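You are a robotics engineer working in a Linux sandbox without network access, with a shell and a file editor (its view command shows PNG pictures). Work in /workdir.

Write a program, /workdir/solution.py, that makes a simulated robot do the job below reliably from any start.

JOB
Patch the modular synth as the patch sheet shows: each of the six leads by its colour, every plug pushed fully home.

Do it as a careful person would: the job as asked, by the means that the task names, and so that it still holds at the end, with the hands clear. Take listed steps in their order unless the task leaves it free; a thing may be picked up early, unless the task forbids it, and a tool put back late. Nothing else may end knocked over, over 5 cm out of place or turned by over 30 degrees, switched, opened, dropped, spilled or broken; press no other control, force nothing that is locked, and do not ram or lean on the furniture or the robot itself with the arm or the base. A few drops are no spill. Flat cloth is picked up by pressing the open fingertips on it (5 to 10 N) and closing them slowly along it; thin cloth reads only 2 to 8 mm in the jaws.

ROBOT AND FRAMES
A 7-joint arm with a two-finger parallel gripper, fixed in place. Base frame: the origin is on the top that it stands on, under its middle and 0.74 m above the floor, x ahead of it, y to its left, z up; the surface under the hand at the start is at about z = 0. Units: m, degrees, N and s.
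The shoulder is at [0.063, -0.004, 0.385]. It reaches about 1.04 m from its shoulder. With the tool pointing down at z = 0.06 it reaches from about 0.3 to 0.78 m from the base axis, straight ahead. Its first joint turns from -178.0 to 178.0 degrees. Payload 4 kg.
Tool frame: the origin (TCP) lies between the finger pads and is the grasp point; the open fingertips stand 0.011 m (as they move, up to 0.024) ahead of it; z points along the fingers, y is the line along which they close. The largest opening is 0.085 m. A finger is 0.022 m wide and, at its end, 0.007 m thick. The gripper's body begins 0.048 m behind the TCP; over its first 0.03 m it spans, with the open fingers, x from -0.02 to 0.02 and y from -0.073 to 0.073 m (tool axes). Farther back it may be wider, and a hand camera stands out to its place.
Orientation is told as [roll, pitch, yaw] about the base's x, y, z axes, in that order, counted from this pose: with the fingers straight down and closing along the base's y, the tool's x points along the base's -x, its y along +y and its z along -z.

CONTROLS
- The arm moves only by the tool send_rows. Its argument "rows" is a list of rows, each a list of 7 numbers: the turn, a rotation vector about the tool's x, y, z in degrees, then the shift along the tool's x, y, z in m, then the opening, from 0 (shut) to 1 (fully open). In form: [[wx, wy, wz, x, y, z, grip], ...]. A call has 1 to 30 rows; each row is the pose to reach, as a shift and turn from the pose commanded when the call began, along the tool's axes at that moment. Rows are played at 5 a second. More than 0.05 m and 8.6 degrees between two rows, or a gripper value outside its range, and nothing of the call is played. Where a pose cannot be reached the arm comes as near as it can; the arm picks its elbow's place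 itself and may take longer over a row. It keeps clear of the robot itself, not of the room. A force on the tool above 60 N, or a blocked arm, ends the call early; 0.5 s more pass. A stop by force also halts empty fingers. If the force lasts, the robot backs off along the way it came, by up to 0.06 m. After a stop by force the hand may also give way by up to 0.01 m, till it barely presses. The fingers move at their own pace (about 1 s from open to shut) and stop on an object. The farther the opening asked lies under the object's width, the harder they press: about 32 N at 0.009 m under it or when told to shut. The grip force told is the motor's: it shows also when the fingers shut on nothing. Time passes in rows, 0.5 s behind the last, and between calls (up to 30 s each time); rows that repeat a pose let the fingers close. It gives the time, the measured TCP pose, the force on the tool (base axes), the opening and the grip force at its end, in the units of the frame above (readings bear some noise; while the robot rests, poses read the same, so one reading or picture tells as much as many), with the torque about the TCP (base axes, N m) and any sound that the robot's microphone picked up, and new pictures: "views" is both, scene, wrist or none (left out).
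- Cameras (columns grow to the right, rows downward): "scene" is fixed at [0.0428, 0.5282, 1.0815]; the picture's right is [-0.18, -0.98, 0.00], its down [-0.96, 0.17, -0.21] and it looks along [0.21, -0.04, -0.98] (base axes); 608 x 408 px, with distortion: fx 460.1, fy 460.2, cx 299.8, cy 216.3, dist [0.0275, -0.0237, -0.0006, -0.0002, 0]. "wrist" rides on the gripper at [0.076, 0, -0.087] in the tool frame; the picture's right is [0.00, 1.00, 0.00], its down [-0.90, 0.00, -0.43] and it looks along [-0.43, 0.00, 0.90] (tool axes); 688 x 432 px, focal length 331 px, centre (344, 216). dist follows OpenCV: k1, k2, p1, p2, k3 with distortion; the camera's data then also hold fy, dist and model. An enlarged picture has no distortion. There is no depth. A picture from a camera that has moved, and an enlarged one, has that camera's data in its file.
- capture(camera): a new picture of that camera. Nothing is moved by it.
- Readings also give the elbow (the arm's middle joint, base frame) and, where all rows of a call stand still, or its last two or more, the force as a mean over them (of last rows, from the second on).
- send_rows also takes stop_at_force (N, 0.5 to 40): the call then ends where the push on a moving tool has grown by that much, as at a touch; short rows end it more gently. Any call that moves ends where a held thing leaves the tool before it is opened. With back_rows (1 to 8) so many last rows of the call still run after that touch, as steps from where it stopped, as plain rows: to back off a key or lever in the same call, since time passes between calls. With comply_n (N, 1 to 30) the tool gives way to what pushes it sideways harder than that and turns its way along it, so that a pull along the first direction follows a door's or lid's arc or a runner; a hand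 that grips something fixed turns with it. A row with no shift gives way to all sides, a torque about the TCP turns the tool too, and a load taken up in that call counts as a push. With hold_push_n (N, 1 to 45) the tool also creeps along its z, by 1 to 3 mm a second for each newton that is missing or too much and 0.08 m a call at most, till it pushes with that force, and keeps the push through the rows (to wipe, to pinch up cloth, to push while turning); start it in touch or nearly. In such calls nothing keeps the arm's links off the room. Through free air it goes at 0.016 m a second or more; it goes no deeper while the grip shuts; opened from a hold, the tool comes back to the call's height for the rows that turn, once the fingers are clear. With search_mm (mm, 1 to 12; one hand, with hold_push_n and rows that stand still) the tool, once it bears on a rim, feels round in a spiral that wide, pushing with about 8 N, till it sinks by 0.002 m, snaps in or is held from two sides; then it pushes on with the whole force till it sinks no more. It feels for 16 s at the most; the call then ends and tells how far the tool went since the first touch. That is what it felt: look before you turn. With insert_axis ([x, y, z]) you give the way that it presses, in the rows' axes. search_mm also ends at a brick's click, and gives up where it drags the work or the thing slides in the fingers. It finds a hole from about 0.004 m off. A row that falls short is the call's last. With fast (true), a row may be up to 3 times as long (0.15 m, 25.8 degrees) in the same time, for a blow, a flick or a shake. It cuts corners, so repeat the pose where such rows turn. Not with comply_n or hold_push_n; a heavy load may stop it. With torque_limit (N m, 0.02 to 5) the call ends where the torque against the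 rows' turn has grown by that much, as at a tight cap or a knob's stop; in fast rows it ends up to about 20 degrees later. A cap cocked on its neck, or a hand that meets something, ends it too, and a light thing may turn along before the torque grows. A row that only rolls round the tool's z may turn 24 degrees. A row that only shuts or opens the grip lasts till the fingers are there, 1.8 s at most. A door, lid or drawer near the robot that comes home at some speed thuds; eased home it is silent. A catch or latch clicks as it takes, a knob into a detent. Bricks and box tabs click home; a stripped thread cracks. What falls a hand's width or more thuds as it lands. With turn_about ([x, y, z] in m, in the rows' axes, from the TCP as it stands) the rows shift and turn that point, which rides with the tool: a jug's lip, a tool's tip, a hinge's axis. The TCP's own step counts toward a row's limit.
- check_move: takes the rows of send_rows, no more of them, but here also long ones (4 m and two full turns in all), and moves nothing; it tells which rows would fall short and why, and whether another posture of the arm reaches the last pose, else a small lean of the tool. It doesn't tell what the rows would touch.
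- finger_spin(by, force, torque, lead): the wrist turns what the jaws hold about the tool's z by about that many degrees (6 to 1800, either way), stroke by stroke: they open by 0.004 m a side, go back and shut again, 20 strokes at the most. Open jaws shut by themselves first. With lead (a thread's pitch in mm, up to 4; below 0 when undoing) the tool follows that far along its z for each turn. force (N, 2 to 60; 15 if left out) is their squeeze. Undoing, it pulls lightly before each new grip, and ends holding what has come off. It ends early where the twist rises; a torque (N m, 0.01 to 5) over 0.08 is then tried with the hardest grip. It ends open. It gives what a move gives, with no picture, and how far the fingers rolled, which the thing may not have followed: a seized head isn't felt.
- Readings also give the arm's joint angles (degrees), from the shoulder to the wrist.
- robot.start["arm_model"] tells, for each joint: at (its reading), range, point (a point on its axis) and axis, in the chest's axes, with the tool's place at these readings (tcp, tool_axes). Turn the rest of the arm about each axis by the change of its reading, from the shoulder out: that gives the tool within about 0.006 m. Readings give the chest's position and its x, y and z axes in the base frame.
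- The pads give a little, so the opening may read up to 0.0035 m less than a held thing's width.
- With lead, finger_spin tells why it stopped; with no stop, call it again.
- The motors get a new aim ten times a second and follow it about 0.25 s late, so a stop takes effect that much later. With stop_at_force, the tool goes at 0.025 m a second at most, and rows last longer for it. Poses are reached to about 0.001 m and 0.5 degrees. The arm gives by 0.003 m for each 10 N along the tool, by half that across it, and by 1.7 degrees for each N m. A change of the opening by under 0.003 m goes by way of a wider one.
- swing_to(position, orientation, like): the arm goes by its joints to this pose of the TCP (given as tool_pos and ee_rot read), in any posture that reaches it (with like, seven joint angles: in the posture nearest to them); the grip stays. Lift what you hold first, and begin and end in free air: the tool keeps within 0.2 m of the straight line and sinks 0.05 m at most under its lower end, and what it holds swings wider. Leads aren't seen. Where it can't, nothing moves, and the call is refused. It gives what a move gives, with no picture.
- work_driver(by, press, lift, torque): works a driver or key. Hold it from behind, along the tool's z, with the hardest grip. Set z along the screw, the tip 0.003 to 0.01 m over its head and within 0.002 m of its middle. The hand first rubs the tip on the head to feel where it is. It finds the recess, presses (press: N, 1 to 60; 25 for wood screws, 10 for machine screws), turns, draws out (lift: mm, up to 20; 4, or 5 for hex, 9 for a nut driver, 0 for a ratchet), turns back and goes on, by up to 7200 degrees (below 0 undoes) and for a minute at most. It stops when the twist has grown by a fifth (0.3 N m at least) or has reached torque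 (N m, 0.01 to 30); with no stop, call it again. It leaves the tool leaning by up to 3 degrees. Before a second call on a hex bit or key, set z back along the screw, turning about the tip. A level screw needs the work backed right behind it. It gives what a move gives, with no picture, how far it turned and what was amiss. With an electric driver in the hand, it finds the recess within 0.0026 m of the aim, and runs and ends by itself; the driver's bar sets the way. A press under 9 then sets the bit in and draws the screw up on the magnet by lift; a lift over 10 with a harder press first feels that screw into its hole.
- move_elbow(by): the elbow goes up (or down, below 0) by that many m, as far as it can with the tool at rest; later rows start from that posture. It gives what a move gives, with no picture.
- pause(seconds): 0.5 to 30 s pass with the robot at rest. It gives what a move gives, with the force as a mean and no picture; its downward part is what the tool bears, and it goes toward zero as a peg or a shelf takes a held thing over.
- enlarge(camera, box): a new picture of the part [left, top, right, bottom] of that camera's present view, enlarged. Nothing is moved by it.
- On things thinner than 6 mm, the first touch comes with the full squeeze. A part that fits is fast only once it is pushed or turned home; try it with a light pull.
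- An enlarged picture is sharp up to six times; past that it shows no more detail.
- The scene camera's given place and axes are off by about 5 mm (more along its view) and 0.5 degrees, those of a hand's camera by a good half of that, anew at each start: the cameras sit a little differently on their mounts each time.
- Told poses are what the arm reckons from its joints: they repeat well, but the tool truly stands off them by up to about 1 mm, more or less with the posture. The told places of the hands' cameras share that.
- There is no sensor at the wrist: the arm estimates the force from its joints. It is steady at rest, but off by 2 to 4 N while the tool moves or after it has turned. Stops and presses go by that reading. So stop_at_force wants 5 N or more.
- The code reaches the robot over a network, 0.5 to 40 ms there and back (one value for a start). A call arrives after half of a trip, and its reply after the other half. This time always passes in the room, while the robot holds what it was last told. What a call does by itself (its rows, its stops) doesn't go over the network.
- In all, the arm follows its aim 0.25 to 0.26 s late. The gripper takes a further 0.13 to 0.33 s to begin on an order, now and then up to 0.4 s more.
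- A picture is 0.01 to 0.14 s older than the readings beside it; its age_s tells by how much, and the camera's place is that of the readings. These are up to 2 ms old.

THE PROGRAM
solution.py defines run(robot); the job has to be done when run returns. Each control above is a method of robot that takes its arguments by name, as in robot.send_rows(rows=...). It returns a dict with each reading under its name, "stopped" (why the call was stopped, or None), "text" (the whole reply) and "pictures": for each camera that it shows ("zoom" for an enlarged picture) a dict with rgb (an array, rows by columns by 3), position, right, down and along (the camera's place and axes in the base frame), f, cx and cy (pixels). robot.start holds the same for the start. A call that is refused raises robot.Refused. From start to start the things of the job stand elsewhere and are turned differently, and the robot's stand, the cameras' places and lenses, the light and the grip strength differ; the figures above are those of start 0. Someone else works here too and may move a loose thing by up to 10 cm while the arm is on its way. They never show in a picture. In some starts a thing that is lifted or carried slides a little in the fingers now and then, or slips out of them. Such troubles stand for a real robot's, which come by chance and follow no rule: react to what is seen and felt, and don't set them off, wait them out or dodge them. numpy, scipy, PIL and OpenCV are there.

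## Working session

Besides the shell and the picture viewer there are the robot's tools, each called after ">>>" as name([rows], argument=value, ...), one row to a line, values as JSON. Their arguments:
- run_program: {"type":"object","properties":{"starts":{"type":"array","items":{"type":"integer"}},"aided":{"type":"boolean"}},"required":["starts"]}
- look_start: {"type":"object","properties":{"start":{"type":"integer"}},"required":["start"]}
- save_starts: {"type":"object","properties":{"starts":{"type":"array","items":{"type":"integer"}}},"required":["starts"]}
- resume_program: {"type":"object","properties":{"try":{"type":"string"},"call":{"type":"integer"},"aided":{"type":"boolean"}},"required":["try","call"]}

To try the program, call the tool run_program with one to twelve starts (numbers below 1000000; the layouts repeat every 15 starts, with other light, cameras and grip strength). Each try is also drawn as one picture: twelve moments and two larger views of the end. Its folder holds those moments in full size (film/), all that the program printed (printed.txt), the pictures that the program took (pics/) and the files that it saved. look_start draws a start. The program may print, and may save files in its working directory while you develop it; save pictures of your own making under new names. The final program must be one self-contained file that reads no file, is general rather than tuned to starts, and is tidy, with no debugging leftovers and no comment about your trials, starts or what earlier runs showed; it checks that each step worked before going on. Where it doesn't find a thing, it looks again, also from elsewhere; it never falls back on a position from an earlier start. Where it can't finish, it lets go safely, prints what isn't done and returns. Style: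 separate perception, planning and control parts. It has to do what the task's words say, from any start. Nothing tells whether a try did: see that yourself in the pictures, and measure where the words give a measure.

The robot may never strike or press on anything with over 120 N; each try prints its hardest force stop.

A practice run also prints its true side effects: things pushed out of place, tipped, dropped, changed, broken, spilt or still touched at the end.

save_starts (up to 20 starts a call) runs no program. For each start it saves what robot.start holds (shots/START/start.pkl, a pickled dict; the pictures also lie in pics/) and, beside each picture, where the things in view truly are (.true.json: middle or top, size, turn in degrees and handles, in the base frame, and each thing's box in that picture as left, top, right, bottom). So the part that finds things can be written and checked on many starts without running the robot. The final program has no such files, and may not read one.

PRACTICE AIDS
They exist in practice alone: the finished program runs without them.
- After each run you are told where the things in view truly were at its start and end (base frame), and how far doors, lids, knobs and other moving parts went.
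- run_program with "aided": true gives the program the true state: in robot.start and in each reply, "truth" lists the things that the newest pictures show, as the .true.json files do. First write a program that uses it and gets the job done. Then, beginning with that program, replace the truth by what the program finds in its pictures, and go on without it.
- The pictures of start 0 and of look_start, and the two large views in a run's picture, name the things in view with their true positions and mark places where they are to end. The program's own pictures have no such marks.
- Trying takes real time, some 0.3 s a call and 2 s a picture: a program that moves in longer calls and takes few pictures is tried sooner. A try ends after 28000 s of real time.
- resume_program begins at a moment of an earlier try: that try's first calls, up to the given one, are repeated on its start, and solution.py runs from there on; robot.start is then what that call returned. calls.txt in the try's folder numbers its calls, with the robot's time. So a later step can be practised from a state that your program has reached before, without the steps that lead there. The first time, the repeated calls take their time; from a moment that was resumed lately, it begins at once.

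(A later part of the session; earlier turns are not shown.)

View /workdir/tmp/m.png

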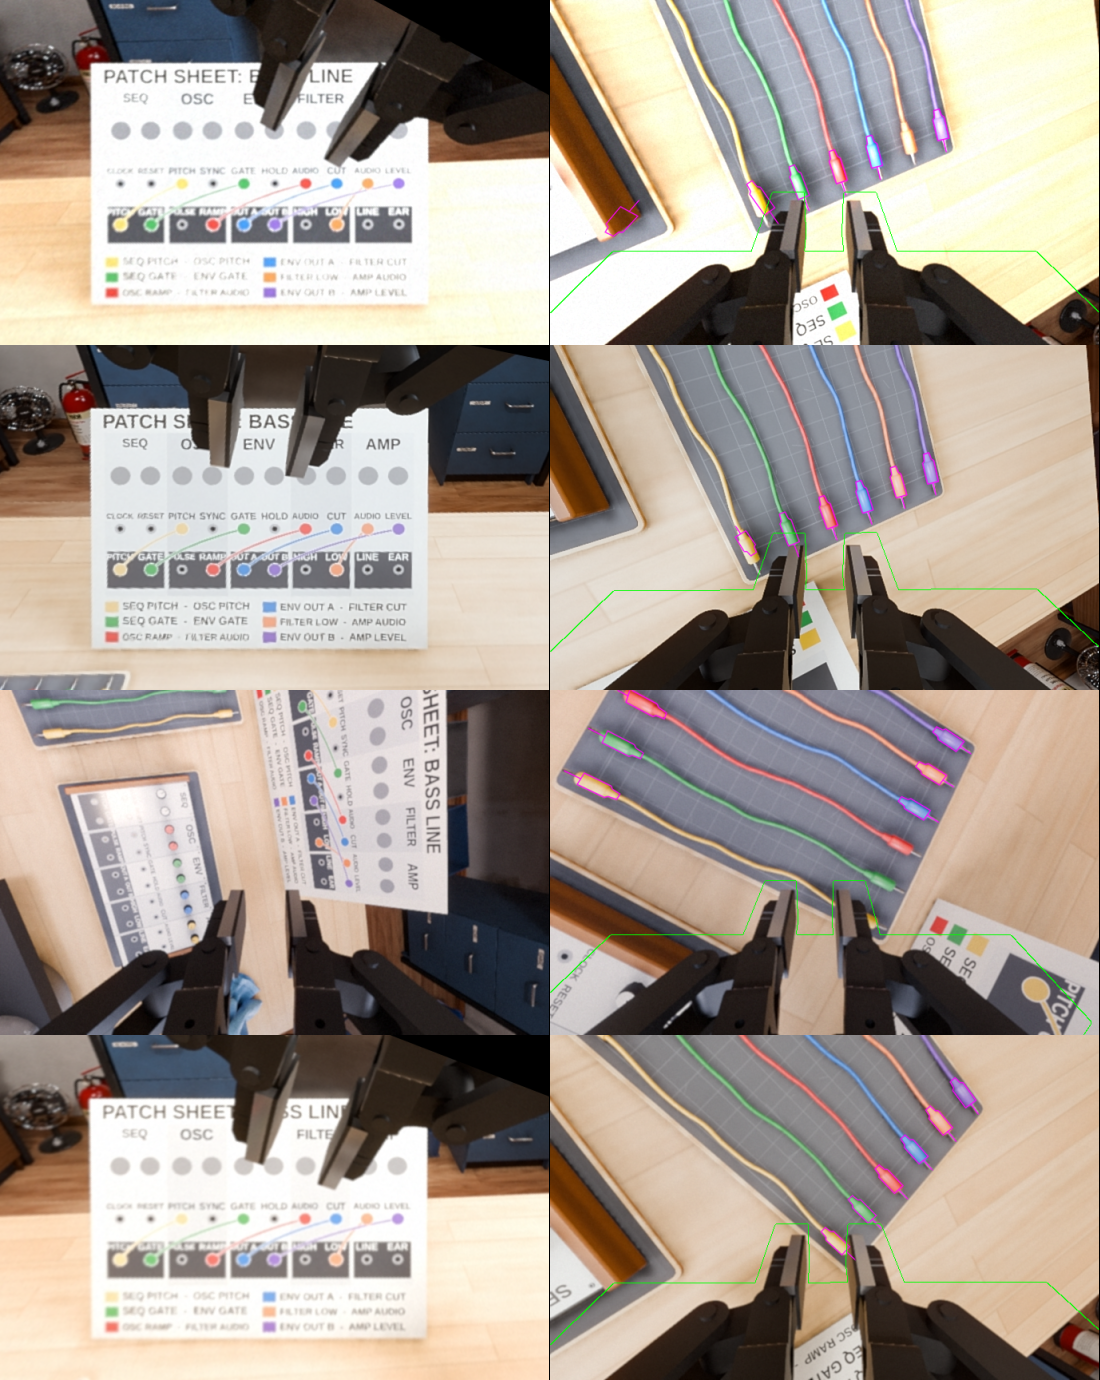

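```bash
cd /workdir && ls . src dev runs && wc -l src/*.py && cat src/a_head.py src/b_see.py
```

```text
.:
dev
pics
runs
shots
solution.py
src
start0
tmp

dev:
base.py
e1.py
e2.py
e3.py
e4.py
geo.py
kin.py
lib.py
log.py
mont.py
t_col.py
t_p.py
t_syn.py

runs:
002_start0
003_start0
004_start2
006_start19
006_start66
006_start7
006_start9

src:
a_head.py
b_see.py
c_colour.py
d_plug.py
m_plan.py
n_path.py
r_ctl.py
  127 src/a_head.py
  179 src/b_see.py
   98 src/c_colour.py
   92 src/d_plug.py
  215 src/m_plan.py
   16 src/n_path.py
   73 src/r_ctl.py
  800 total
"""Patches the modular synth as its patch sheet shows.

The plugs lie flat and the jacks face up, so each plug is gripped with the hand slanted along it,
turned upright and pushed home.  The file has four parts: perception, planning, control, and the job.
Lengths are in metres and angles in radians unless a name says otherwise.
"""
import itertools
from dataclasses import dataclass

import cv2
import numpy as np
from scipy.optimize import least_squares
from scipy.spatial.transform import Rotation

MM = 0.001
DEG = np.pi / 180
UP = np.array([0.0, 0.0, 1.0])

# Hue of each lead, in degrees.
HUES = {"yellow": 41.0, "green": 128.0, "red": 2.0, "blue": 212.0, "orange": 21.0, "purple": 268.0}

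# A plug, along its axis from the front face of its body; the pin points the positive way.
PIN_LENGTH, PIN_RADIUS = 14 * MM, 1.75 * MM
BODY_LENGTH, BODY_RADIUS = 23 * MM, 5.5 * MM
SLEEVE_END, SLEEVE_RADIUS = 32 * MM, 3.1 * MM
CABLE_LENGTH = 222 * MM

# The synth's frame: origin on the panel at the first output jack, u along the rows, v to the back.
JACK_PITCH, ROW_PITCH, COLUMNS = 28 * MM, 40 * MM, 10
OUTPUTS, INPUTS = 0, 1
JACKS = [(row, column) for row in (OUTPUTS, INPUTS) for column in range(COLUMNS)]
HOLE_RADIUS, NUT_RADIUS = 2.3 * MM, 4.75 * MM
PANEL_U, PANEL_V, PANEL_HEIGHT = (-14 * MM, 266 * MM), (-26 * MM, 134 * MM), 56 * MM
BAND_V = (-19 * MM, 17.5 * MM)
KNOB_V, KNOB_RADIUS, KNOB_HEIGHT = 90 * MM, 9 * MM, 17 * MM
CHEEK_WIDTH, CHEEK_HEIGHT = 10 * MM, 4 * MM

# The hand, in the tool frame.
TOOL_DOWN = np.diag([-1.0, 1.0, -1.0])
FULL_OPENING = 85 * MM
PAD_CORNER = np.array([-11 * MM, 0.0, 24 * MM])


def unit(v):
    v = np.asarray(v, float)
    return v / np.maximum(np.linalg.norm(v, axis=-1, keepdims=True), 1e-12)


def turn(rotvec):
    return Rotation.from_rotvec(rotvec).as_matrix()


def rotvec_of(matrix):
    return Rotation.from_matrix(matrix).as_rotvec()


def heading(azimuth, elevation=0.0):
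    """Unit vector(s) with the given azimuth and elevation."""
    azimuth, elevation = np.broadcast_arrays(azimuth, elevation)
    flat = np.cos(elevation)
    return np.stack([flat * np.cos(azimuth), flat * np.sin(azimuth), np.sin(elevation)], -1)


def azimuth_of(v):
    return np.arctan2(v[..., 1], v[..., 0])


def wrapped(angle):
    return (angle + np.pi) % (2 * np.pi) - np.pi


def distance(a, b):
    return np.linalg.norm(np.asarray(a) - b, axis=-1)


def segment_gap(points, a, b):
    """Distances from points to the segment from a to b."""
    along = np.clip(((points - a) * (b - a)).sum(-1) / np.maximum(((b - a) ** 2).sum(-1), 1e-12), 0, 1)
    return distance(points, a + along[..., None] * (b - a))


@dataclass
class Pose:
    """A frame: its origin p and its axes (the columns of R) in the base frame."""
    p: np.ndarray
    R: np.ndarray

    def to_base(self, points):
        return np.asarray(points) @ self.R.T + self.p

    def to_local(self, points):
        return (np.asarray(points) - self.p) @ self.R

    def shifted(self, by):
        return Pose(self.p + by, self.R)

    def toward(self, other, share):
        return Pose(self.p + share * (other.p - self.p), self.R @ turn(share * rotvec_of(self.R.T @ other.R)))

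    def angle_to(self, other):
        return np.linalg.norm(rotvec_of(self.R.T @ other.R))


@dataclass
class Plug:
    """The middle of a plug's front face, the direction of its pin, and how well the pictures show it."""
    face: np.ndarray
    axis: np.ndarray
    score: float = 0.0

    def point(self, along):
        return self.face + np.multiply.outer(along, self.axis)

    @property
    def middle(self):
        return self.point(-BODY_LENGTH / 2)


def jack_place(jack):
    """A jack (row, column) in the synth's frame."""
    return np.array([jack[1] * JACK_PITCH, jack[0] * ROW_PITCH, 0.0])


class Setback(Exception):
    """A step did not work out."""


# ----------------------------------------------------------------------------------------------------
# Perception
# ----------------------------------------------------------------------------------------------------

class View:
    """A picture with its camera; `mount` (a turn and a shift) corrects the camera's told place."""

    def __init__(self, picture, mount=np.zeros(6)):
        self.rgb = np.asarray(picture["rgb"], np.float32) / 255
        axes = np.column_stack([picture["right"], picture["down"], picture["along"]])
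        self.told = Pose(np.array(picture["position"], float), Rotation.from_matrix(axes).as_matrix())
        self.focal = np.array([picture["f"], picture.get("fy", picture["f"])])
        self.centre = np.array([picture["cx"], picture["cy"]]) - 0.5
        self.radial = np.asarray(picture.get("dist", np.zeros(2)), float)[:2]
        self.visible = np.ones(self.rgb.shape[:2], np.float32)
        self.remount(mount)

    def remount(self, mount):
        self.camera = Pose(self.told.to_base(mount[3:]), self.told.R @ turn(mount[:3]))

    def mask_fingers(self, tool, opening):
        """Marks the part of a wrist picture that the hand hides."""
        hidden = np.zeros(self.visible.shape, np.uint8)
        inner = opening / 2
        blocks = [((-12 * MM, 12 * MM), (side * inner, side * (inner + 15 * MM)), (-20 * MM, 25 * MM))
                  for side in (-1, 1)]
        blocks.append(((-0.1, 15 * MM), (-0.07, 0.07), (-0.05, -19 * MM)))
        for block in blocks:
            corners = self.project(tool.to_base(list(itertools.product(*block))))
            cv2.fillConvexPoly(hidden, cv2.convexHull(corners.astype(np.int32)), 1)
        self.visible = 1 - cv2.dilate(hidden, np.ones((3, 3))).astype(np.float32)

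    def project(self, points):
        local = self.camera.to_local(points)
        flat = local[..., :2] / np.maximum(local[..., 2:], 1e-3)
        if self.radial.any():
            r2 = np.minimum((flat ** 2).sum(-1, keepdims=True), 1.5)
            flat = flat * (1 + self.radial[0] * r2 + self.radial[1] * r2 ** 2)
        return flat * self.focal + self.centre

    def ray(self, pixel):
        flat = (np.asarray(pixel) - self.centre) / self.focal
        return unit(np.concatenate([flat, np.ones_like(flat[..., :1])], -1) @ self.camera.R.T)

    def sample(self, image, points):
        """The values of `image` (as large as this view) at a 2-D array of points in space."""
        pixels = np.clip(self.project(points), -9, 9999).astype(np.float32)
        return cv2.remap(image, pixels, None, cv2.INTER_LINEAR)


def plane_grid(frame, u_range, v_range, step):
    """Points on the xy plane of a frame; rows of the result run along its y."""
    u, v = np.meshgrid(np.arange(u_range[0], u_range[1] + step / 2, step),
                       np.arange(v_range[0], v_range[1] + step / 2, step))
    return frame.to_base(np.stack([u, v, np.zeros_like(u)], -1))


def peak_of(scores):
    """The column and row of an array's maximum, to a fraction of a cell, and the maximum."""
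    row, column = np.unravel_index(np.argmax(scores), scores.shape)
    place = np.array([column, row], float)
    for k, line in enumerate((scores[row, max(column - 1, 0):column + 2], scores[max(row - 1, 0):row + 2, column])):
        if len(line) == 3:
            place[k] += 0.5 * (line[2] - line[0]) / max(2 * line[1] - line[0] - line[2], 1e-9)
    return place, scores[row, column]


def panel_brightness(u, v):
    """Roughly how bright the synth looks from above."""
    on_panel = (u > PANEL_U[0]) & (u < PANEL_U[1]) & (v > PANEL_V[0]) & (v < PANEL_V[1])
    from_column = np.abs((u + JACK_PITCH / 2) % JACK_PITCH - JACK_PITCH / 2)
    from_module = np.abs((u - PANEL_U[0]) % (2 * JACK_PITCH) - JACK_PITCH)
    band = (v > BAND_V[0]) & (v < BAND_V[1]) & (from_module < JACK_PITCH - 1.5 * MM)
    dark = (band & (np.hypot(from_column, v) > NUT_RADIUS)) | (np.hypot(from_column, v - KNOB_V) < KNOB_RADIUS)
    holes = np.hypot(from_column, np.abs(v - ROW_PITCH / 2) - ROW_PITCH / 2) < HOLE_RADIUS + 1 * MM
    return np.where(on_panel & ~dark & ~holes, 1.0, 0.3).astype(np.float32)


def detail_of(image, fine, coarse):
    return cv2.GaussianBlur(image, (0, 0), fine) - cv2.GaussianBlur(image, (0, 0), coarse)


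def correlation(image, model, mask):
    """Normalised correlation of a masked model at every place of an image."""
    model = (model - model[mask > 0].mean()) * mask
    total = cv2.filter2D(image, -1, mask)
    spread = cv2.filter2D(image * image, -1, mask) - total ** 2 / mask.sum() + mask.sum() * 0.02 ** 2
    return cv2.filter2D(image, -1, model) / np.sqrt(spread * (model ** 2).sum())


def spot_synth(view, near=None):
    """The synth's rough frame from one view, and the quality of the match (up to 1).

    It is sought all over the table, or more finely round the frame `near`.
    """
    middle = np.array([np.mean(PANEL_U), np.mean(PANEL_V), 0.0])
    if near is None:
        step, yaws = 2.5 * MM, np.arange(0, 360, 4) * DEG
        points = plane_grid(Pose(PANEL_HEIGHT * UP, np.eye(3)), (-0.2, 0.9), (-0.85, 0.85), step)
    else:
        step, yaws = 1 * MM, azimuth_of(near.R[:, 0]) + np.arange(-4, 4.1, 0.5) * DEG
        points = plane_grid(Pose(near.to_base(middle), np.eye(3)), (-0.21, 0.21), (-0.21, 0.21), step)
    seen = cv2.erode(view.sample(view.visible, points), np.ones((7, 7)))
    top = detail_of(view.sample(view.rgb[..., 2].copy(), points), 1.4, 12 * MM / step)
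    top = (top * seen)[::2, ::2]
    patch = plane_grid(Pose(np.zeros(3), np.eye(3)), (-0.18, 0.18), (-0.18, 0.18), step)
    reach = np.array([np.ptp(PANEL_U), np.ptp(PANEL_V)]) / 2 + 3 * MM
    allowed = view.sample(view.visible, points)[::2, ::2]
    if near is not None:
        allowed = distance(points[::2, ::2], near.to_base(middle)) < 0.9 * JACK_PITCH
    best = (None, -1.0)
    for yaw in yaws:
        axes = turn(yaw * UP)
        local = patch @ axes
        model = panel_brightness(local[..., 0] + middle[0], local[..., 1] + middle[1])
        mask = (np.abs(local[::2, ::2, :2]) < reach).all(-1).astype(np.float32)
        match = correlation(top, detail_of(model, 1.4, 12 * MM / step)[::2, ::2], mask) * allowed
        cell = np.unravel_index(np.argmax(match), match.shape)
        if match[cell] > best[1]:
            best = (Pose(points[::2, ::2][cell] - axes @ middle, axes), float(match[cell]))
    return best


def find_jack(view, synth, jack, within):
    """Where on the panel's plane a jack shows, at most `within` from its place; None if it is not clear.

    Glare can turn a hole bright, so only the roundness of the edges of hole and nut counts.
    """
    step = 0.25 * MM
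    half = within + NUT_RADIUS + 1 * MM
    frame = Pose(synth.to_base(jack_place(jack)), synth.R)
    points = plane_grid(frame, (-half, half), (-half, half), step)
    pixel = distance(frame.p, view.camera.p) / view.focal[0]
    grey = cv2.GaussianBlur(view.sample(view.rgb, points).mean(-1), (0, 0), max(1.0, 0.5 * pixel / step))
    slope = np.stack(np.gradient(grey)[::-1], -1) * view.sample(view.visible, points)[..., None]
    slope /= np.linalg.norm(slope, axis=-1, keepdims=True) + 0.004
    size = int(round((NUT_RADIUS + 1 * MM) / step))
    offset = np.stack(np.meshgrid(*[np.arange(-size, size + 1) * step] * 2), -1)
    roundness = 0
    for radius in (HOLE_RADIUS, NUT_RADIUS):
        ring = np.exp(-0.5 * ((np.linalg.norm(offset, axis=-1) - radius) / (0.3 * MM)) ** 2)
        kernel = unit(offset) * (ring / ring.sum())[..., None]
        roundness += sum(cv2.filter2D(slope[..., k], -1, kernel[..., k]) for k in range(2)) ** 2 / 2
    place, quality = peak_of(np.sqrt(roundness[size:-size, size:-size]))
    shift = (place + size) * step - half
    if quality < 0.45 or np.abs(shift).max() > within - step:
        return None
    return frame.to_base([*shift, 0.0])


def fit_synth(views, rough):
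    """Fits the synth's frame and the hand camera's mount to the jacks in several views.

    Returns the frame, the mount and the typical miss in pixels; None if too few jacks show.
    """
    sightings = []
    for view in views:
        near, _ = spot_synth(view, rough)
        found = {jack: find_jack(view, near, jack, 7 * MM) for jack in JACKS}
        found = {jack: place for jack, place in found.items() if place is not None}
        if len(found) >= 8:
            sightings.append((view, np.array([jack_place(j) for j in found]), view.project(list(found.values()))))
    if len(sightings) < 3:
        return None

    def frame_of(x):
        return Pose(x[:3], turn(x[3] * UP))

    def misses(x):
        parts = []
        for view, places, pixels in sightings:
            view.remount(x[4:])
            parts.append((view.project(frame_of(x).to_base(places)) - pixels).ravel())
        return np.concatenate(parts + [x[4:7] / (0.4 * DEG), x[7:] / (3 * MM)])

    fit = least_squares(misses, np.r_[rough.p, azimuth_of(rough.R[:, 0]), np.zeros(6)], loss="soft_l1", x_scale=MM)
    return frame_of(fit.x), fit.x[4:], float(np.median(np.abs(fit.fun)))
```

```bash
cd /workdir && cat src/c_colour.py src/d_plug.py
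```

```text
def colour_map(view, colour):
    """How strongly each pixel shows a lead's colour, from 0 to 1."""
    rgb = cv2.GaussianBlur(view.rgb, (0, 0), 0.7)
    hue, saturation, value = cv2.split(cv2.cvtColor(rgb, cv2.COLOR_RGB2HSV))
    burnt = np.clip((rgb[..., 0] - 0.95) / 0.04, 0, 1) * (hue < 70)  # a clipped red channel raises warm hues
    off = (hue * (1 - 0.17 * burnt) - HUES[colour] + 180) % 360 - 180
    others = (np.array([h for name, h in HUES.items() if name != colour]) - HUES[colour]) % 360
    leeway = np.where(off > 0, min(others.min(), 70), min(360 - others.max(), 70)) * 0.5
    return (saturation * value / (value + 0.06) * np.exp(-np.abs(off / leeway) ** 3)).astype(np.float32)


def colour_dots(view, colour):
    """The pixels at the middles of the compact patches of a colour."""
    strength = colour_map(view, colour) * view.visible
    strength = cv2.morphologyEx(strength, cv2.MORPH_OPEN, cv2.getStructuringElement(cv2.MORPH_ELLIPSE, (5, 5)))
    strength = cv2.morphologyEx(strength, cv2.MORPH_TOPHAT, np.ones((25, 25)))
    patches = (strength > 0.15) & (strength > 0.6 * cv2.dilate(strength, np.ones((15, 15))))
    _, _, stats, middles = cv2.connectedComponentsWithStats(patches.astype(np.uint8))
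    width, height, area = stats[1:, 2:].T
    return middles[1:][(area > 20) & (area < 600) & (area > 0.35 * np.maximum(width, height) ** 2)]


def crossings(first, first_pixels, second, second_pixels, within):
    """The points where lines of sight of two views pass within a distance of each other."""
    a, b = first.ray(first_pixels)[:, None], second.ray(second_pixels)[None]
    base = second.camera.p - first.camera.p
    cosine = (a * b).sum(-1)
    on_a = first.camera.p + a * ((a @ base - cosine * (b @ base)) / (1 - cosine ** 2))[..., None]
    on_b = second.camera.p + b * ((cosine * (a @ base) - b @ base) / (1 - cosine ** 2))[..., None]
    ahead = ((on_a - first.camera.p) * a).sum(-1) > 0.1
    return ((on_a + on_b) / 2)[ahead & (distance(on_a, on_b) < within)]


def dot_rows(dots):
    """Level rows that hold one dot of each colour; `dots` lists the points of each colour."""
    rows = {}
    for one, other in itertools.combinations(dots, 2):
        for a, b in itertools.product(one, other):
            if not 0.1 < distance(a, b) < 0.5 or abs(a[2] - b[2]) > 0.06 * distance(a, b):
                continue
            gaps = [segment_gap(points, a, b) for points in dots]
            if max(gap.min() for gap in gaps) < 6 * MM:
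                picks = tuple(int(np.argmin(gap)) for gap in gaps)
                rows[picks] = np.array([points[k] for points, k in zip(dots, picks)])
    return list(rows.values())


@dataclass
class Sheet:
    """The patch sheet: its frame (like the synth's), its jack pitch, and each colour's two jacks."""
    frame: Pose
    pitch: float
    patch: dict


def read_sheet(first, second):
    """Reads the patch sheet from two views, by the coloured dots on its two rows of jacks; else None."""
    dots = [crossings(first, colour_dots(first, c), second, colour_dots(second, c), 9 * MM) for c in HUES]
    dots = [points[(points[:, 2] > 0.03) & (points[:, 2] < 0.35)] for points in dots]
    if min(map(len, dots)) < 2:
        return None
    for lower, upper in itertools.permutations(dot_rows(dots), 2):
        if 0.02 < upper[:, 2].mean() - lower[:, 2].mean() < 0.09:
            sheet = sheet_from_rows(lower, upper, (first, second))
            if sheet:
                return sheet
    return None


def sheet_from_rows(lower, upper, views):
    """Lays the jack grid over two rows of dots; the outputs' dark band tells where its columns begin."""
    along = np.linalg.svd(np.vstack([lower - lower.mean(0), upper - upper.mean(0)]))[2][0]
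    rise = upper.mean(0) - lower.mean(0)
    rise -= along * (rise @ along)
    along = along * np.sign(np.cross(along, rise) @ (views[0].camera.p - lower[0]))
    axes = np.column_stack([along, unit(rise), np.cross(along, unit(rise))])
    places = (np.vstack([lower, upper]) - lower.mean(0)) @ along
    for span in range(len(HUES) - 1, COLUMNS):
        pitch = np.ptp(places) / span
        steps = (places - places.min()) / pitch
        if np.abs(steps - steps.round()).max() < 0.2:
            break
    else:
        return None
    best = (0.0, None, None)
    for first_column in range(COLUMNS - span):
        frame = Pose(lower.mean(0) + along * (places.min() - first_column * pitch), axes)
        probes = frame.to_base([[[column * pitch, v * pitch, 0] for column in range(COLUMNS)] for v in (-0.35, -0.85)])
        shades = [view.sample(view.rgb, probes).mean(-1) for view in views]
        contrast = np.max([1 - band / (paper + 0.01) for band, paper in shades], axis=0).min()
        best = max(best, (contrast, frame, first_column), key=lambda option: option[0])
    contrast, frame, first_column = best
    columns = (steps.round().astype(int) + (first_column or 0)).reshape(2, -1).tolist()
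    if contrast < 0.15 or min(len(set(row)) for row in columns) < len(HUES):
        return None
    return Sheet(frame, pitch, {c: ((OUTPUTS, out), (INPUTS, into)) for c, out, into in zip(HUES, *columns)})


class PlugFinder:
    """Finds the plugs of one colour by laying a plug's outline over the colour's edges in several views."""

    # Outline points: (part, place along the axis, radius, angle round the axis from the side to the front,
    # share of the outward direction that lies along the axis).
    OUTLINE = np.array(
        [(part, -along * MM, BODY_RADIUS, angle * DEG, 0.0)
         for part, angle in enumerate((0, 180)) for along in (2.5, 7, 11.5, 16, 20.5)]
        + [(2, 0.0, BODY_RADIUS, angle * DEG, 1.0) for angle in (45, 65, 115, 135)]
        + [(3, -24.2 * MM, 4.5 * MM, angle * DEG, -0.8) for angle in (-15, 195)]
        + [(4, -along * MM, SLEEVE_RADIUS, angle * DEG, 0.0) for angle in (0, 180) for along in (28.5, 31)])
    WEIGHTS = np.array([0.27, 0.27, 0.2, 0.1, 0.16])

    def __init__(self, views, colour):
        self.views = views
        self.maps = [np.dstack([colour_map(view, colour), view.visible]) for view in views]
        self.random = np.random.default_rng(0)

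    def scores(self, faces, axes, reach):
        """For each plug pose, the least over the views of the colour's drop across the outline."""
        part, along, radius, angle, forward = (column[:, None] for column in self.OUTLINE.T)
        parts = (part == np.arange(len(self.WEIGHTS))).astype(float)
        faces, axes = faces[:, None], axes[:, None]
        total, count = 0.0, 0.0
        for view, strength in zip(self.views, self.maps):
            sight = unit(faces - view.camera.p)
            side = unit(np.cross(axes, sight))
            onward = np.cross(sight, side)
            front = np.cross(side, axes) * -np.sign((sight * axes).sum(-1, keepdims=True))
            outline = faces + along * axes + radius * (np.cos(angle) * side + np.sin(angle) * front)
            outward = reach * (forward * onward + np.sqrt(1 - forward ** 2) * np.sign(np.cos(angle)) * side)
            inside, outside = view.sample(strength, outline - outward), view.sample(strength, outline + outward)
            seen = inside[..., 1] * outside[..., 1]
            drop = (np.clip(inside[..., 0] - outside[..., 0], -0.1, 0.6) * seen) @ parts / (seen @ parts + 1e-3)
            weights = self.WEIGHTS * (seen @ parts) / parts.sum(0)
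            total = total + (weights * np.log(np.maximum(drop, 0) + 0.02)).sum(1)
            count = count + weights.sum(1)
        needed = 0.8 * min(len(self.views), 2)
        return np.exp((total + np.maximum(needed - count, 0) * np.log(0.02)) / np.maximum(count, needed)) - 0.02

    def refine(self, plug, shifts=np.eye(3) * 3 * MM, turns=np.eye(3) * 12 * DEG):
        """The best fit near a plug pose; the rows of `shifts` and `turns` are the ways it may differ."""
        mean, spread = np.zeros(len(shifts) + len(turns)), np.eye(len(shifts) + len(turns))
        for reach in np.r_[np.linspace(2.4, 1.0, 9), np.ones(6)] * MM:
            trials = np.vstack([mean, self.random.multivariate_normal(mean, spread, 160)])
            axes = turn(trials[:, len(shifts):] @ turns) @ plug.axis
            faces = plug.middle + trials[:, :len(shifts)] @ shifts + axes * BODY_LENGTH / 2
            scores = self.scores(faces, axes, reach)
            best = trials[np.argsort(-scores)[:20]]
            spread = 0.25 * spread + 0.75 * (best - mean).T @ (best - mean) / len(best)
            mean = best.mean(0)
        return Plug(faces[0], axes[0], float(scores[0]))

    def lumps(self, centre, half, heights):
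        """Points where all views that see them show a lump of the colour as thick as a plug, the best first."""
        step, layers, grids = 2 * MM, [], []
        for z in heights:
            grids.append(plane_grid(Pose(np.r_[centre[:2], z], np.eye(3)), (-half, half), (-half, half), step))
            tops = np.array([view.sample(strength, grids[-1]) for view, strength in zip(self.views, self.maps)])
            lumpy = np.array([detail_of(top[..., 0].copy(), 1.5, 4.0) for top in tops])
            seen = tops[..., 1] > 0.5
            layers.append(np.where(seen, lumpy, 1.0).min(0) * (seen.sum(0) >= min(len(self.views), 2)))
        layers, grids = np.array(layers), np.array(grids)
        peaks = (layers > 0.03) & (layers == [cv2.dilate(layer, np.ones((5, 5))) for layer in layers])
        found = []
        for point in grids[peaks][np.argsort(-layers[peaks])][:1500]:
            if len(found) < 40 and (not found or distance(found, point).min() > 8 * MM):
                found.append(point)
        return found

    def search(self, centre, half, heights=np.arange(6, 100, 4) * MM):
        """The plugs in a square round `centre`, the clearest first."""
        azimuth, dip, along = (a.ravel() for a in np.meshgrid(
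            np.arange(0, 360, 15) * DEG, np.array([-25, 0, 22, 45, 68]) * DEG, np.array([6, 11.5, 17]) * MM))
        axes = heading(azimuth, -dip)
        guesses = []
        for point in self.lumps(centre, half, heights):
            faces = point + along[:, None] * axes
            scores = self.scores(faces, axes, 2.6 * MM)
            k = np.argmax(scores)
            guesses.append(Plug(faces[k], axes[k], scores[k]))
        fits = []
        for guess in sorted(guesses, key=lambda plug: -plug.score)[:8]:
            fits.append(self.refine(guess))
            fits.append(self.refine(Plug(fits[-1].point(-BODY_LENGTH), -fits[-1].axis)))
        plugs = []
        for fit in sorted(fits, key=lambda plug: -plug.score):
            if all(distance(fit.middle, plug.middle) > 12 * MM for plug in plugs):
                plugs.append(fit)
        return plugs
```

```bash
cd /workdir && cat src/m_plan.py src/n_path.py src/r_ctl.py
```

```text
# ----------------------------------------------------------------------------------------------------
# Planning
# ----------------------------------------------------------------------------------------------------

class Kinematics:
    """The arm's geometry.  All methods work on batches: one posture or pose to a row."""

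    def __init__(self, start):
        model = start["arm_model"]
        chest = Pose(np.array(start["chest position"]), np.array(start["chest axes"]).T)
        self.reference = np.radians(model["at"])
        self.limits = np.radians(model["range"]).T
        self.points = chest.to_base(model["point"])
        self.axes = unit(model["axis"]) @ chest.R.T
        self.tool = Pose(chest.to_base(model["tcp"]), chest.R @ np.array(model["tool_axes"]).T)
        tcp, axes, joints, _ = (part[0] for part in self.forward(np.zeros((1, 7))))
        self.shoulder, self.stretched_axes = np.r_[joints[0, :2], joints[1, 2]], axes
        self.upper_arm, self.forearm, self.hand = np.diff([joints[1, 2], joints[3, 2], joints[5, 2], tcp[2]])

    def forward(self, q):
        """The tool's places and axes, and the joints' places and axes."""
        R, t = np.tile(np.eye(3), (len(q), 1, 1)), np.zeros((len(q), 3))
        points, axes = [], []
        for point, axis, angle in zip(self.points, self.axes, (q - self.reference).T):
            points.append(R @ point + t)
            axes.append(R @ axis)
            skew = np.cross(np.eye(3), axis)
            angle = angle[:, None, None]
            R = R @ (np.eye(3) + np.sin(angle) * skew + (1 - np.cos(angle)) * (skew @ skew))
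            t = points[-1] - R @ point
        return R @ self.tool.p + t, R @ self.tool.R, np.stack(points, 1), np.stack(axes, 1)

    def pose_at(self, q):
        p, R, _, _ = self.forward(q[None])
        return Pose(p[0], R[0])

    def follow(self, q, p, R, rounds=2):
        """The postures after least joint motion to nearby poses, as the arm itself picks them."""
        for _ in range(rounds):
            tcp, tool_axes, points, axes = self.forward(q)
            miss = np.concatenate([p - tcp, rotvec_of(R @ tool_axes.transpose(0, 2, 1))], -1)
            columns = np.concatenate([np.cross(axes, tcp[:, None] - points), axes], -1)
            square = columns.transpose(0, 2, 1) @ columns + 1e-5 * np.eye(6)
            q = q + (columns @ np.linalg.solve(square, miss[..., None]))[..., 0]
        return q

    def postures(self, p, R, swivels):
        """Postures for the poses, for each swivel of the elbow and both bends of the wrist.

        Returns those within the joints' ranges, and for each the index of its pose.
        """
        index, swivel, bend = (a.ravel() for a in np.meshgrid(np.arange(len(p)), swivels, (1, -1)))
        span = (p - self.hand * R[:, :, 2] - self.shoulder)[index]
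        length = np.linalg.norm(span, axis=1)
        fold = (length ** 2 - self.upper_arm ** 2 - self.forearm ** 2) / (2 * self.upper_arm * self.forearm)
        elbow = np.arccos(np.clip(fold, -1, 1))
        across = unit(np.cross(UP, span))
        hinge = across * np.cos(swivel)[:, None] + np.cross(unit(span), across) * np.sin(swivel)[:, None]
        lift = np.arctan2(self.forearm * np.sin(elbow), self.upper_arm + self.forearm * np.cos(elbow))
        upper = unit(span) * np.cos(lift)[:, None] + np.cross(unit(span), hinge) * np.sin(lift)[:, None]
        upper_axes = np.stack([np.cross(hinge, upper), hinge, upper], -1)
        fore_axes = upper_axes @ turn(np.outer(elbow, [0, 1, 0]))
        shoulder = self._ball_angles(upper_axes, np.where((upper[:, :2] * span[:, :2]).sum(1) < 0, -1, 1))
        wrist = self._ball_angles(fore_axes.transpose(0, 2, 1) @ R[index] @ self.stretched_axes.T, bend)
        q = np.column_stack([shoulder * [1, 1, -1], elbow, wrist * [-1, 1, -1]])
        keep = (self.leeway(q) > 0) & (np.abs(fold) < 0.97)
        if not keep.any():
            return q[keep], index[keep]
        return self.follow(q[keep], p[index[keep]], R[index[keep]]), index[keep]

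    @staticmethod
    def _ball_angles(R, sign):
        """Turns about z, y and z that make up R, the middle one with the given sign."""
        return np.column_stack([np.arctan2(sign * R[:, 1, 2], sign * R[:, 0, 2]),
                                sign * np.arccos(np.clip(R[:, 2, 2], -1, 1)),
                                np.arctan2(sign * R[:, 2, 1], -sign * R[:, 2, 0])])

    def leeway(self, q):
        """How far the joints keep from the ends of their ranges and from a stretched elbow."""
        ends = np.minimum(q - self.limits[0], self.limits[1] - q).min(-1) - 3 * DEG
        return np.minimum(ends, q[..., 3] - 15 * DEG)


def hand_balls(opening):
    """Balls (x, y, z, radius in the tool frame) that enclose the hand, with more margin farther back."""
    pad = opening / 2 / MM
    balls = []
    for a, b in itertools.product((-1, 1), repeat=2):
        balls += [(a * 8, b * (pad + 3.5), 20.5, 3.5)]
        balls += [(a * 4, b * (pad + 7), z, 7.5) for z in (11, 1, -9)]
        balls += [(a * 7, b * (pad + 8), z, 10) for z in (-21, -33)]
        balls += [(a * 11, b * (pad + 8), z, 11) for z in (-48, -63, -78)]
        balls += [(a * 6, b * (pad + 27), -28, 11), (a * 6, b * (pad + 39), -48, 11), (a * 6, b * 59, -70, 13)]
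        balls += [(-52, b * 11, -108 + a * 13, 12)]
    balls += [(0, y, -85, 27) for y in (-20, 20)]
    balls += [(83, 0, -108, 24), (55, 0, -125, 15)]
    balls += [(60, y, -164, 29) for y in (-25, 25)]
    balls += [(0, 0, z, 46) for z in (-130, -165, -200, -235, -270)]
    return np.array(balls) * MM


class Room:
    """What the arm must keep clear of: a floor, boxes (frame, low, high) and rods (end, end, radius)."""

    UNSURVEYED_HEIGHT = 0.33

    def __init__(self, kinematics):
        self.kinematics = kinematics
        self.floor = self.UNSURVEYED_HEIGHT
        self.boxes = {"stand": (Pose(np.zeros(3), np.eye(3)), (-0.11, -0.16, -1.0), (0.138, 0.24, 0.103))}
        self.rods = {"mast": (np.array([-0.05, 0.17, 0.1]), np.array([-0.05, 0.17, 1.2]), 0.04)}

    def gap(self, points):
        """The distance from each point to the nearest thing."""
        gap = points[..., 2] - self.floor
        for frame, low, high in self.boxes.values():
            local = frame.to_local(points)
            out = np.maximum(np.subtract(low, local), local - high)
            gap = np.minimum(gap, np.linalg.norm(np.maximum(out, 0), axis=-1) + np.minimum(out.max(-1), 0))
        for a, b, radius in self.rods.values():
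            gap = np.minimum(gap, segment_gap(points, a, b) - radius)
        return gap

    def hand_gap(self, p, R, opening):
        balls = hand_balls(opening)
        return (self.gap(p[:, None] + balls[:, :3] @ R.transpose(0, 2, 1)) - balls[:, 3]).min(1)

    def arm_gap(self, q):
        """The gap that the links keep from the room, and the hand from the robot's own column and upper arm."""
        p, R, joints, _ = self.kinematics.forward(q)
        shoulder, elbow, wrist = joints[:, 1:2], joints[:, 3:4], joints[:, 5:6]
        share = np.linspace(0, 1, 6)[:, None]
        links = np.concatenate([elbow + share * (wrist - elbow), elbow + 0.75 * share * (shoulder - elbow)], 1)
        balls = hand_balls(0.0)[::2]
        hand = p[:, None] + balls[:, :3] @ R.transpose(0, 2, 1)
        own = np.minimum(segment_gap(hand, shoulder * [1, 1, 0], shoulder), segment_gap(hand, shoulder, elbow))
        return np.minimum(self.gap(links).min(1) - 0.06, (own - balls[:, 3]).min(1) - 0.07)

    def allows(self, q, opening, margin=0.0):
        p, R, _, _ = self.kinematics.forward(q)
        return (self.kinematics.leeway(q) > 0) & (self.arm_gap(q) > 0) & (self.hand_gap(p, R, opening) > margin)

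    def add_synth(self, synth):
        (left, right), (front, back) = PANEL_U, PANEL_V
        self.boxes["panel"] = (synth, (left, front - 2 * MM, -1.0), (right, back + 2 * MM, 0.0))
        for name, u in (("left cheek", left - CHEEK_WIDTH), ("right cheek", right)):
            self.boxes[name] = (synth, (u, front - 4 * MM, -1.0), (u + CHEEK_WIDTH, back + 4 * MM, CHEEK_HEIGHT))
        reach = KNOB_RADIUS + 1 * MM
        self.boxes["knobs"] = (synth, (left, KNOB_V - reach, 0.0), (right, KNOB_V + reach, KNOB_HEIGHT + 1 * MM))


SWIVELS = np.array([-50, -35, -20, -10, 0, 10, 20, 35, 50]) * DEG


def posture_cost(kinematics, q, current):
    """Prefers short swings, a raised elbow and joints well inside their ranges."""
    cramp = np.maximum(0, 1 - kinematics.leeway(q) / (15 * DEG))
    return np.abs(q - current).max(1) + 0.2 * distance(q, current) + 0.4 * q[:, 2] ** 2 + cramp ** 2


def plan_view(room, current, camera, target, wanted, opening, apart_from=()):
    """A posture in which the hand camera sees `target` from about `wanted` (a vector from the target).

    `camera` is the camera's frame on the tool.  The line of sight differs well from those in `apart_from`.
    """
    lines = [unit(wanted)] + [heading(a * DEG, e * DEG) for e in (80, 68, 55, 42) for a in range(0, 360, 30)]
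    lines = np.array([line for line in lines if line @ unit(wanted) > np.cos(40 * DEG)
                      and all(line @ unit(other) < np.cos(22 * DEG) for other in apart_from)]).reshape(-1, 3)
    which, roll, scale = (a.ravel() for a in np.meshgrid(np.arange(len(lines)), np.arange(0, 360, 20) * DEG, (1, 1.25)))
    sight = -lines[which]
    right = unit(np.cross(sight, heading(roll)))
    aim = camera.R @ unit([0, -0.25, 1])
    on_tool = np.column_stack([camera.R[:, 0], np.cross(aim, camera.R[:, 0]), aim])
    R = np.stack([right, np.cross(sight, right), sight], -1) @ on_tool.T
    p = target - sight * (scale * np.linalg.norm(wanted))[:, None] - R @ camera.p
    q, index = room.kinematics.postures(p, R, SWIVELS[2:-2:2])
    off_line = np.arccos(np.clip(-sight[index] @ unit(wanted), -1, 1))
    cost = posture_cost(room.kinematics, q, current) + 3 * off_line + 3 * scale[index]
    return first_allowed(room, q[np.argsort(cost)], opening, 25 * MM)


def first_allowed(room, postures, opening, margin):
    for k in range(0, len(postures), 100):
        batch = postures[k:k + 100]
        allowed = room.allows(batch, opening, margin)
        if allowed.any():
            return batch[np.argmax(allowed)]
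    return None


def plan_swing(room, start, goal, opening):
    """Postures to pass, the goal last, such that straight moves of the joints between them are free."""
    kinematics = room.kinematics
    ends = kinematics.forward(np.array([start, goal]))
    margin = min(25 * MM, 0.7 * room.hand_gap(ends[0], ends[1], opening).min())

    def free(a, b):
        q = np.linspace(a, b, 3 + int(np.abs(b - a).max() / (3 * DEG)))
        p, R, _, _ = kinematics.forward(q)
        tame = segment_gap(p, p[0], p[-1]).max() < 0.17 and p[:, 2].min() > min(p[0, 2], p[-1, 2]) - 0.04
        arm = room.arm_gap(q)
        return tame and room.hand_gap(p, R, opening).min() >= margin and arm.min() > min(0, arm[0] - 1 * MM)

    if free(start, goal):
        return [goal]
    for rise in np.array([10, 20, 35, 50]) * DEG:
        for unfold in (0.0, 0.7):
            lift = rise * np.array([0, -1, 0, -unfold, 0, 0, 0])
            for shares in ((0.5,), (0.2, 0.8), (0.0, 0.5, 1.0)):
                route = [start + share * (goal - start) + lift for share in shares] + [goal]
                if (kinematics.leeway(np.array(route)) > 0).all() and all(map(free, [start] + route, route)):
                    return route
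    return None


def path_rows(waypoints, step, turn_step, ease=True):
    """Poses along straight lines through the waypoints, the first left out, at most a step apart."""
    lengths = [max(distance(a.p, b.p) / step, a.angle_to(b) / turn_step, 1e-6) for a, b in zip(waypoints, waypoints[1:])]
    marks = np.r_[0, np.cumsum(lengths)]
    for count in itertools.count(1):
        from_end = np.minimum(np.arange(count), np.arange(count)[::-1])
        strides = np.minimum(1.0, 0.35 * (1 + from_end)) if ease else np.ones(count)
        if strides.sum() >= marks[-1]:
            break
    poses = []
    for mark in np.cumsum(strides) * marks[-1] / strides.sum():
        k = min(np.searchsorted(marks, mark) - 1, len(lengths) - 1)
        poses.append(waypoints[k].toward(waypoints[k + 1], min(1.0, (mark - marks[k]) / lengths[k])))
    return poses


# ----------------------------------------------------------------------------------------------------
# Control
# ----------------------------------------------------------------------------------------------------

class Arm:
    """Moves the robot in the base frame and takes its pictures."""

    ROW_TIME, MOST_ROWS, TURN_SPEED = 0.2, 30, 40 * DEG

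    def __init__(self, robot):
        self.robot = robot
        self.reading = robot.start
        self.aim = self.pose
        self.opening = min(self.width, FULL_OPENING)
        self.mount = np.zeros(6)
        told = View(robot.start["pictures"]["wrist"]).told
        self.camera = Pose(self.pose.to_local(told.p), self.pose.R.T @ told.R)

    @property
    def pose(self):
        axes = Rotation.from_euler("xyz", self.reading["ee_rot"], degrees=True).as_matrix() @ TOOL_DOWN
        return Pose(np.array(self.reading["tool_pos"], float), axes)

    @property
    def posture(self):
        return np.radians(self.reading["joint angles"])

    @property
    def width(self):
        return self.reading["gripper_width"]

    def _send(self, poses, **options):
        rows = [[*np.degrees(rotvec_of(self.aim.R.T @ pose.R)), *self.aim.to_local(pose.p), self.opening / FULL_OPENING]
                for pose in poses]
        self.reading = self.robot.send_rows(rows=np.array(rows).tolist(), **options)
        self.aim = self.pose if self.reading["stopped"] else poses[-1]
        return not self.reading["stopped"]

    def move(self, waypoints, speed=0.2, opening=None, **options):
        """Goes through the poses in straight lines, easing in and out.  Tells whether it got there."""
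        if opening is not None:
            self.opening = opening
        poses = path_rows([self.aim] + list(waypoints), speed * self.ROW_TIME, self.TURN_SPEED * self.ROW_TIME)
        calls = -(-len(poses) // self.MOST_ROWS)
        size = -(-len(poses) // calls)
        for k in range(0, len(poses), size):
            if not self._send(poses[k:k + size], **options):
                return False
        return True

    def set_opening(self, opening):
        self.opening = opening
        self._send([self.aim])

    def swing(self, pose, posture):
        angles = Rotation.from_matrix(pose.R @ TOOL_DOWN).as_euler("xyz", degrees=True)
        try:
            self.reading = self.robot.swing_to(position=pose.p.tolist(), orientation=angles.tolist(),
                                               like=np.degrees(posture).tolist())
        except self.robot.Refused:
            return False
        self.aim = self.pose if self.reading["stopped"] else pose
        return not self.reading["stopped"]

    def look(self):
        return self._wrist_view(self.robot.capture(camera="wrist")["pictures"]["wrist"])

    def _wrist_view(self, picture):
        view = View(picture, self.mount)
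        view.mask_fingers(self.pose, self.width)
        return view
```

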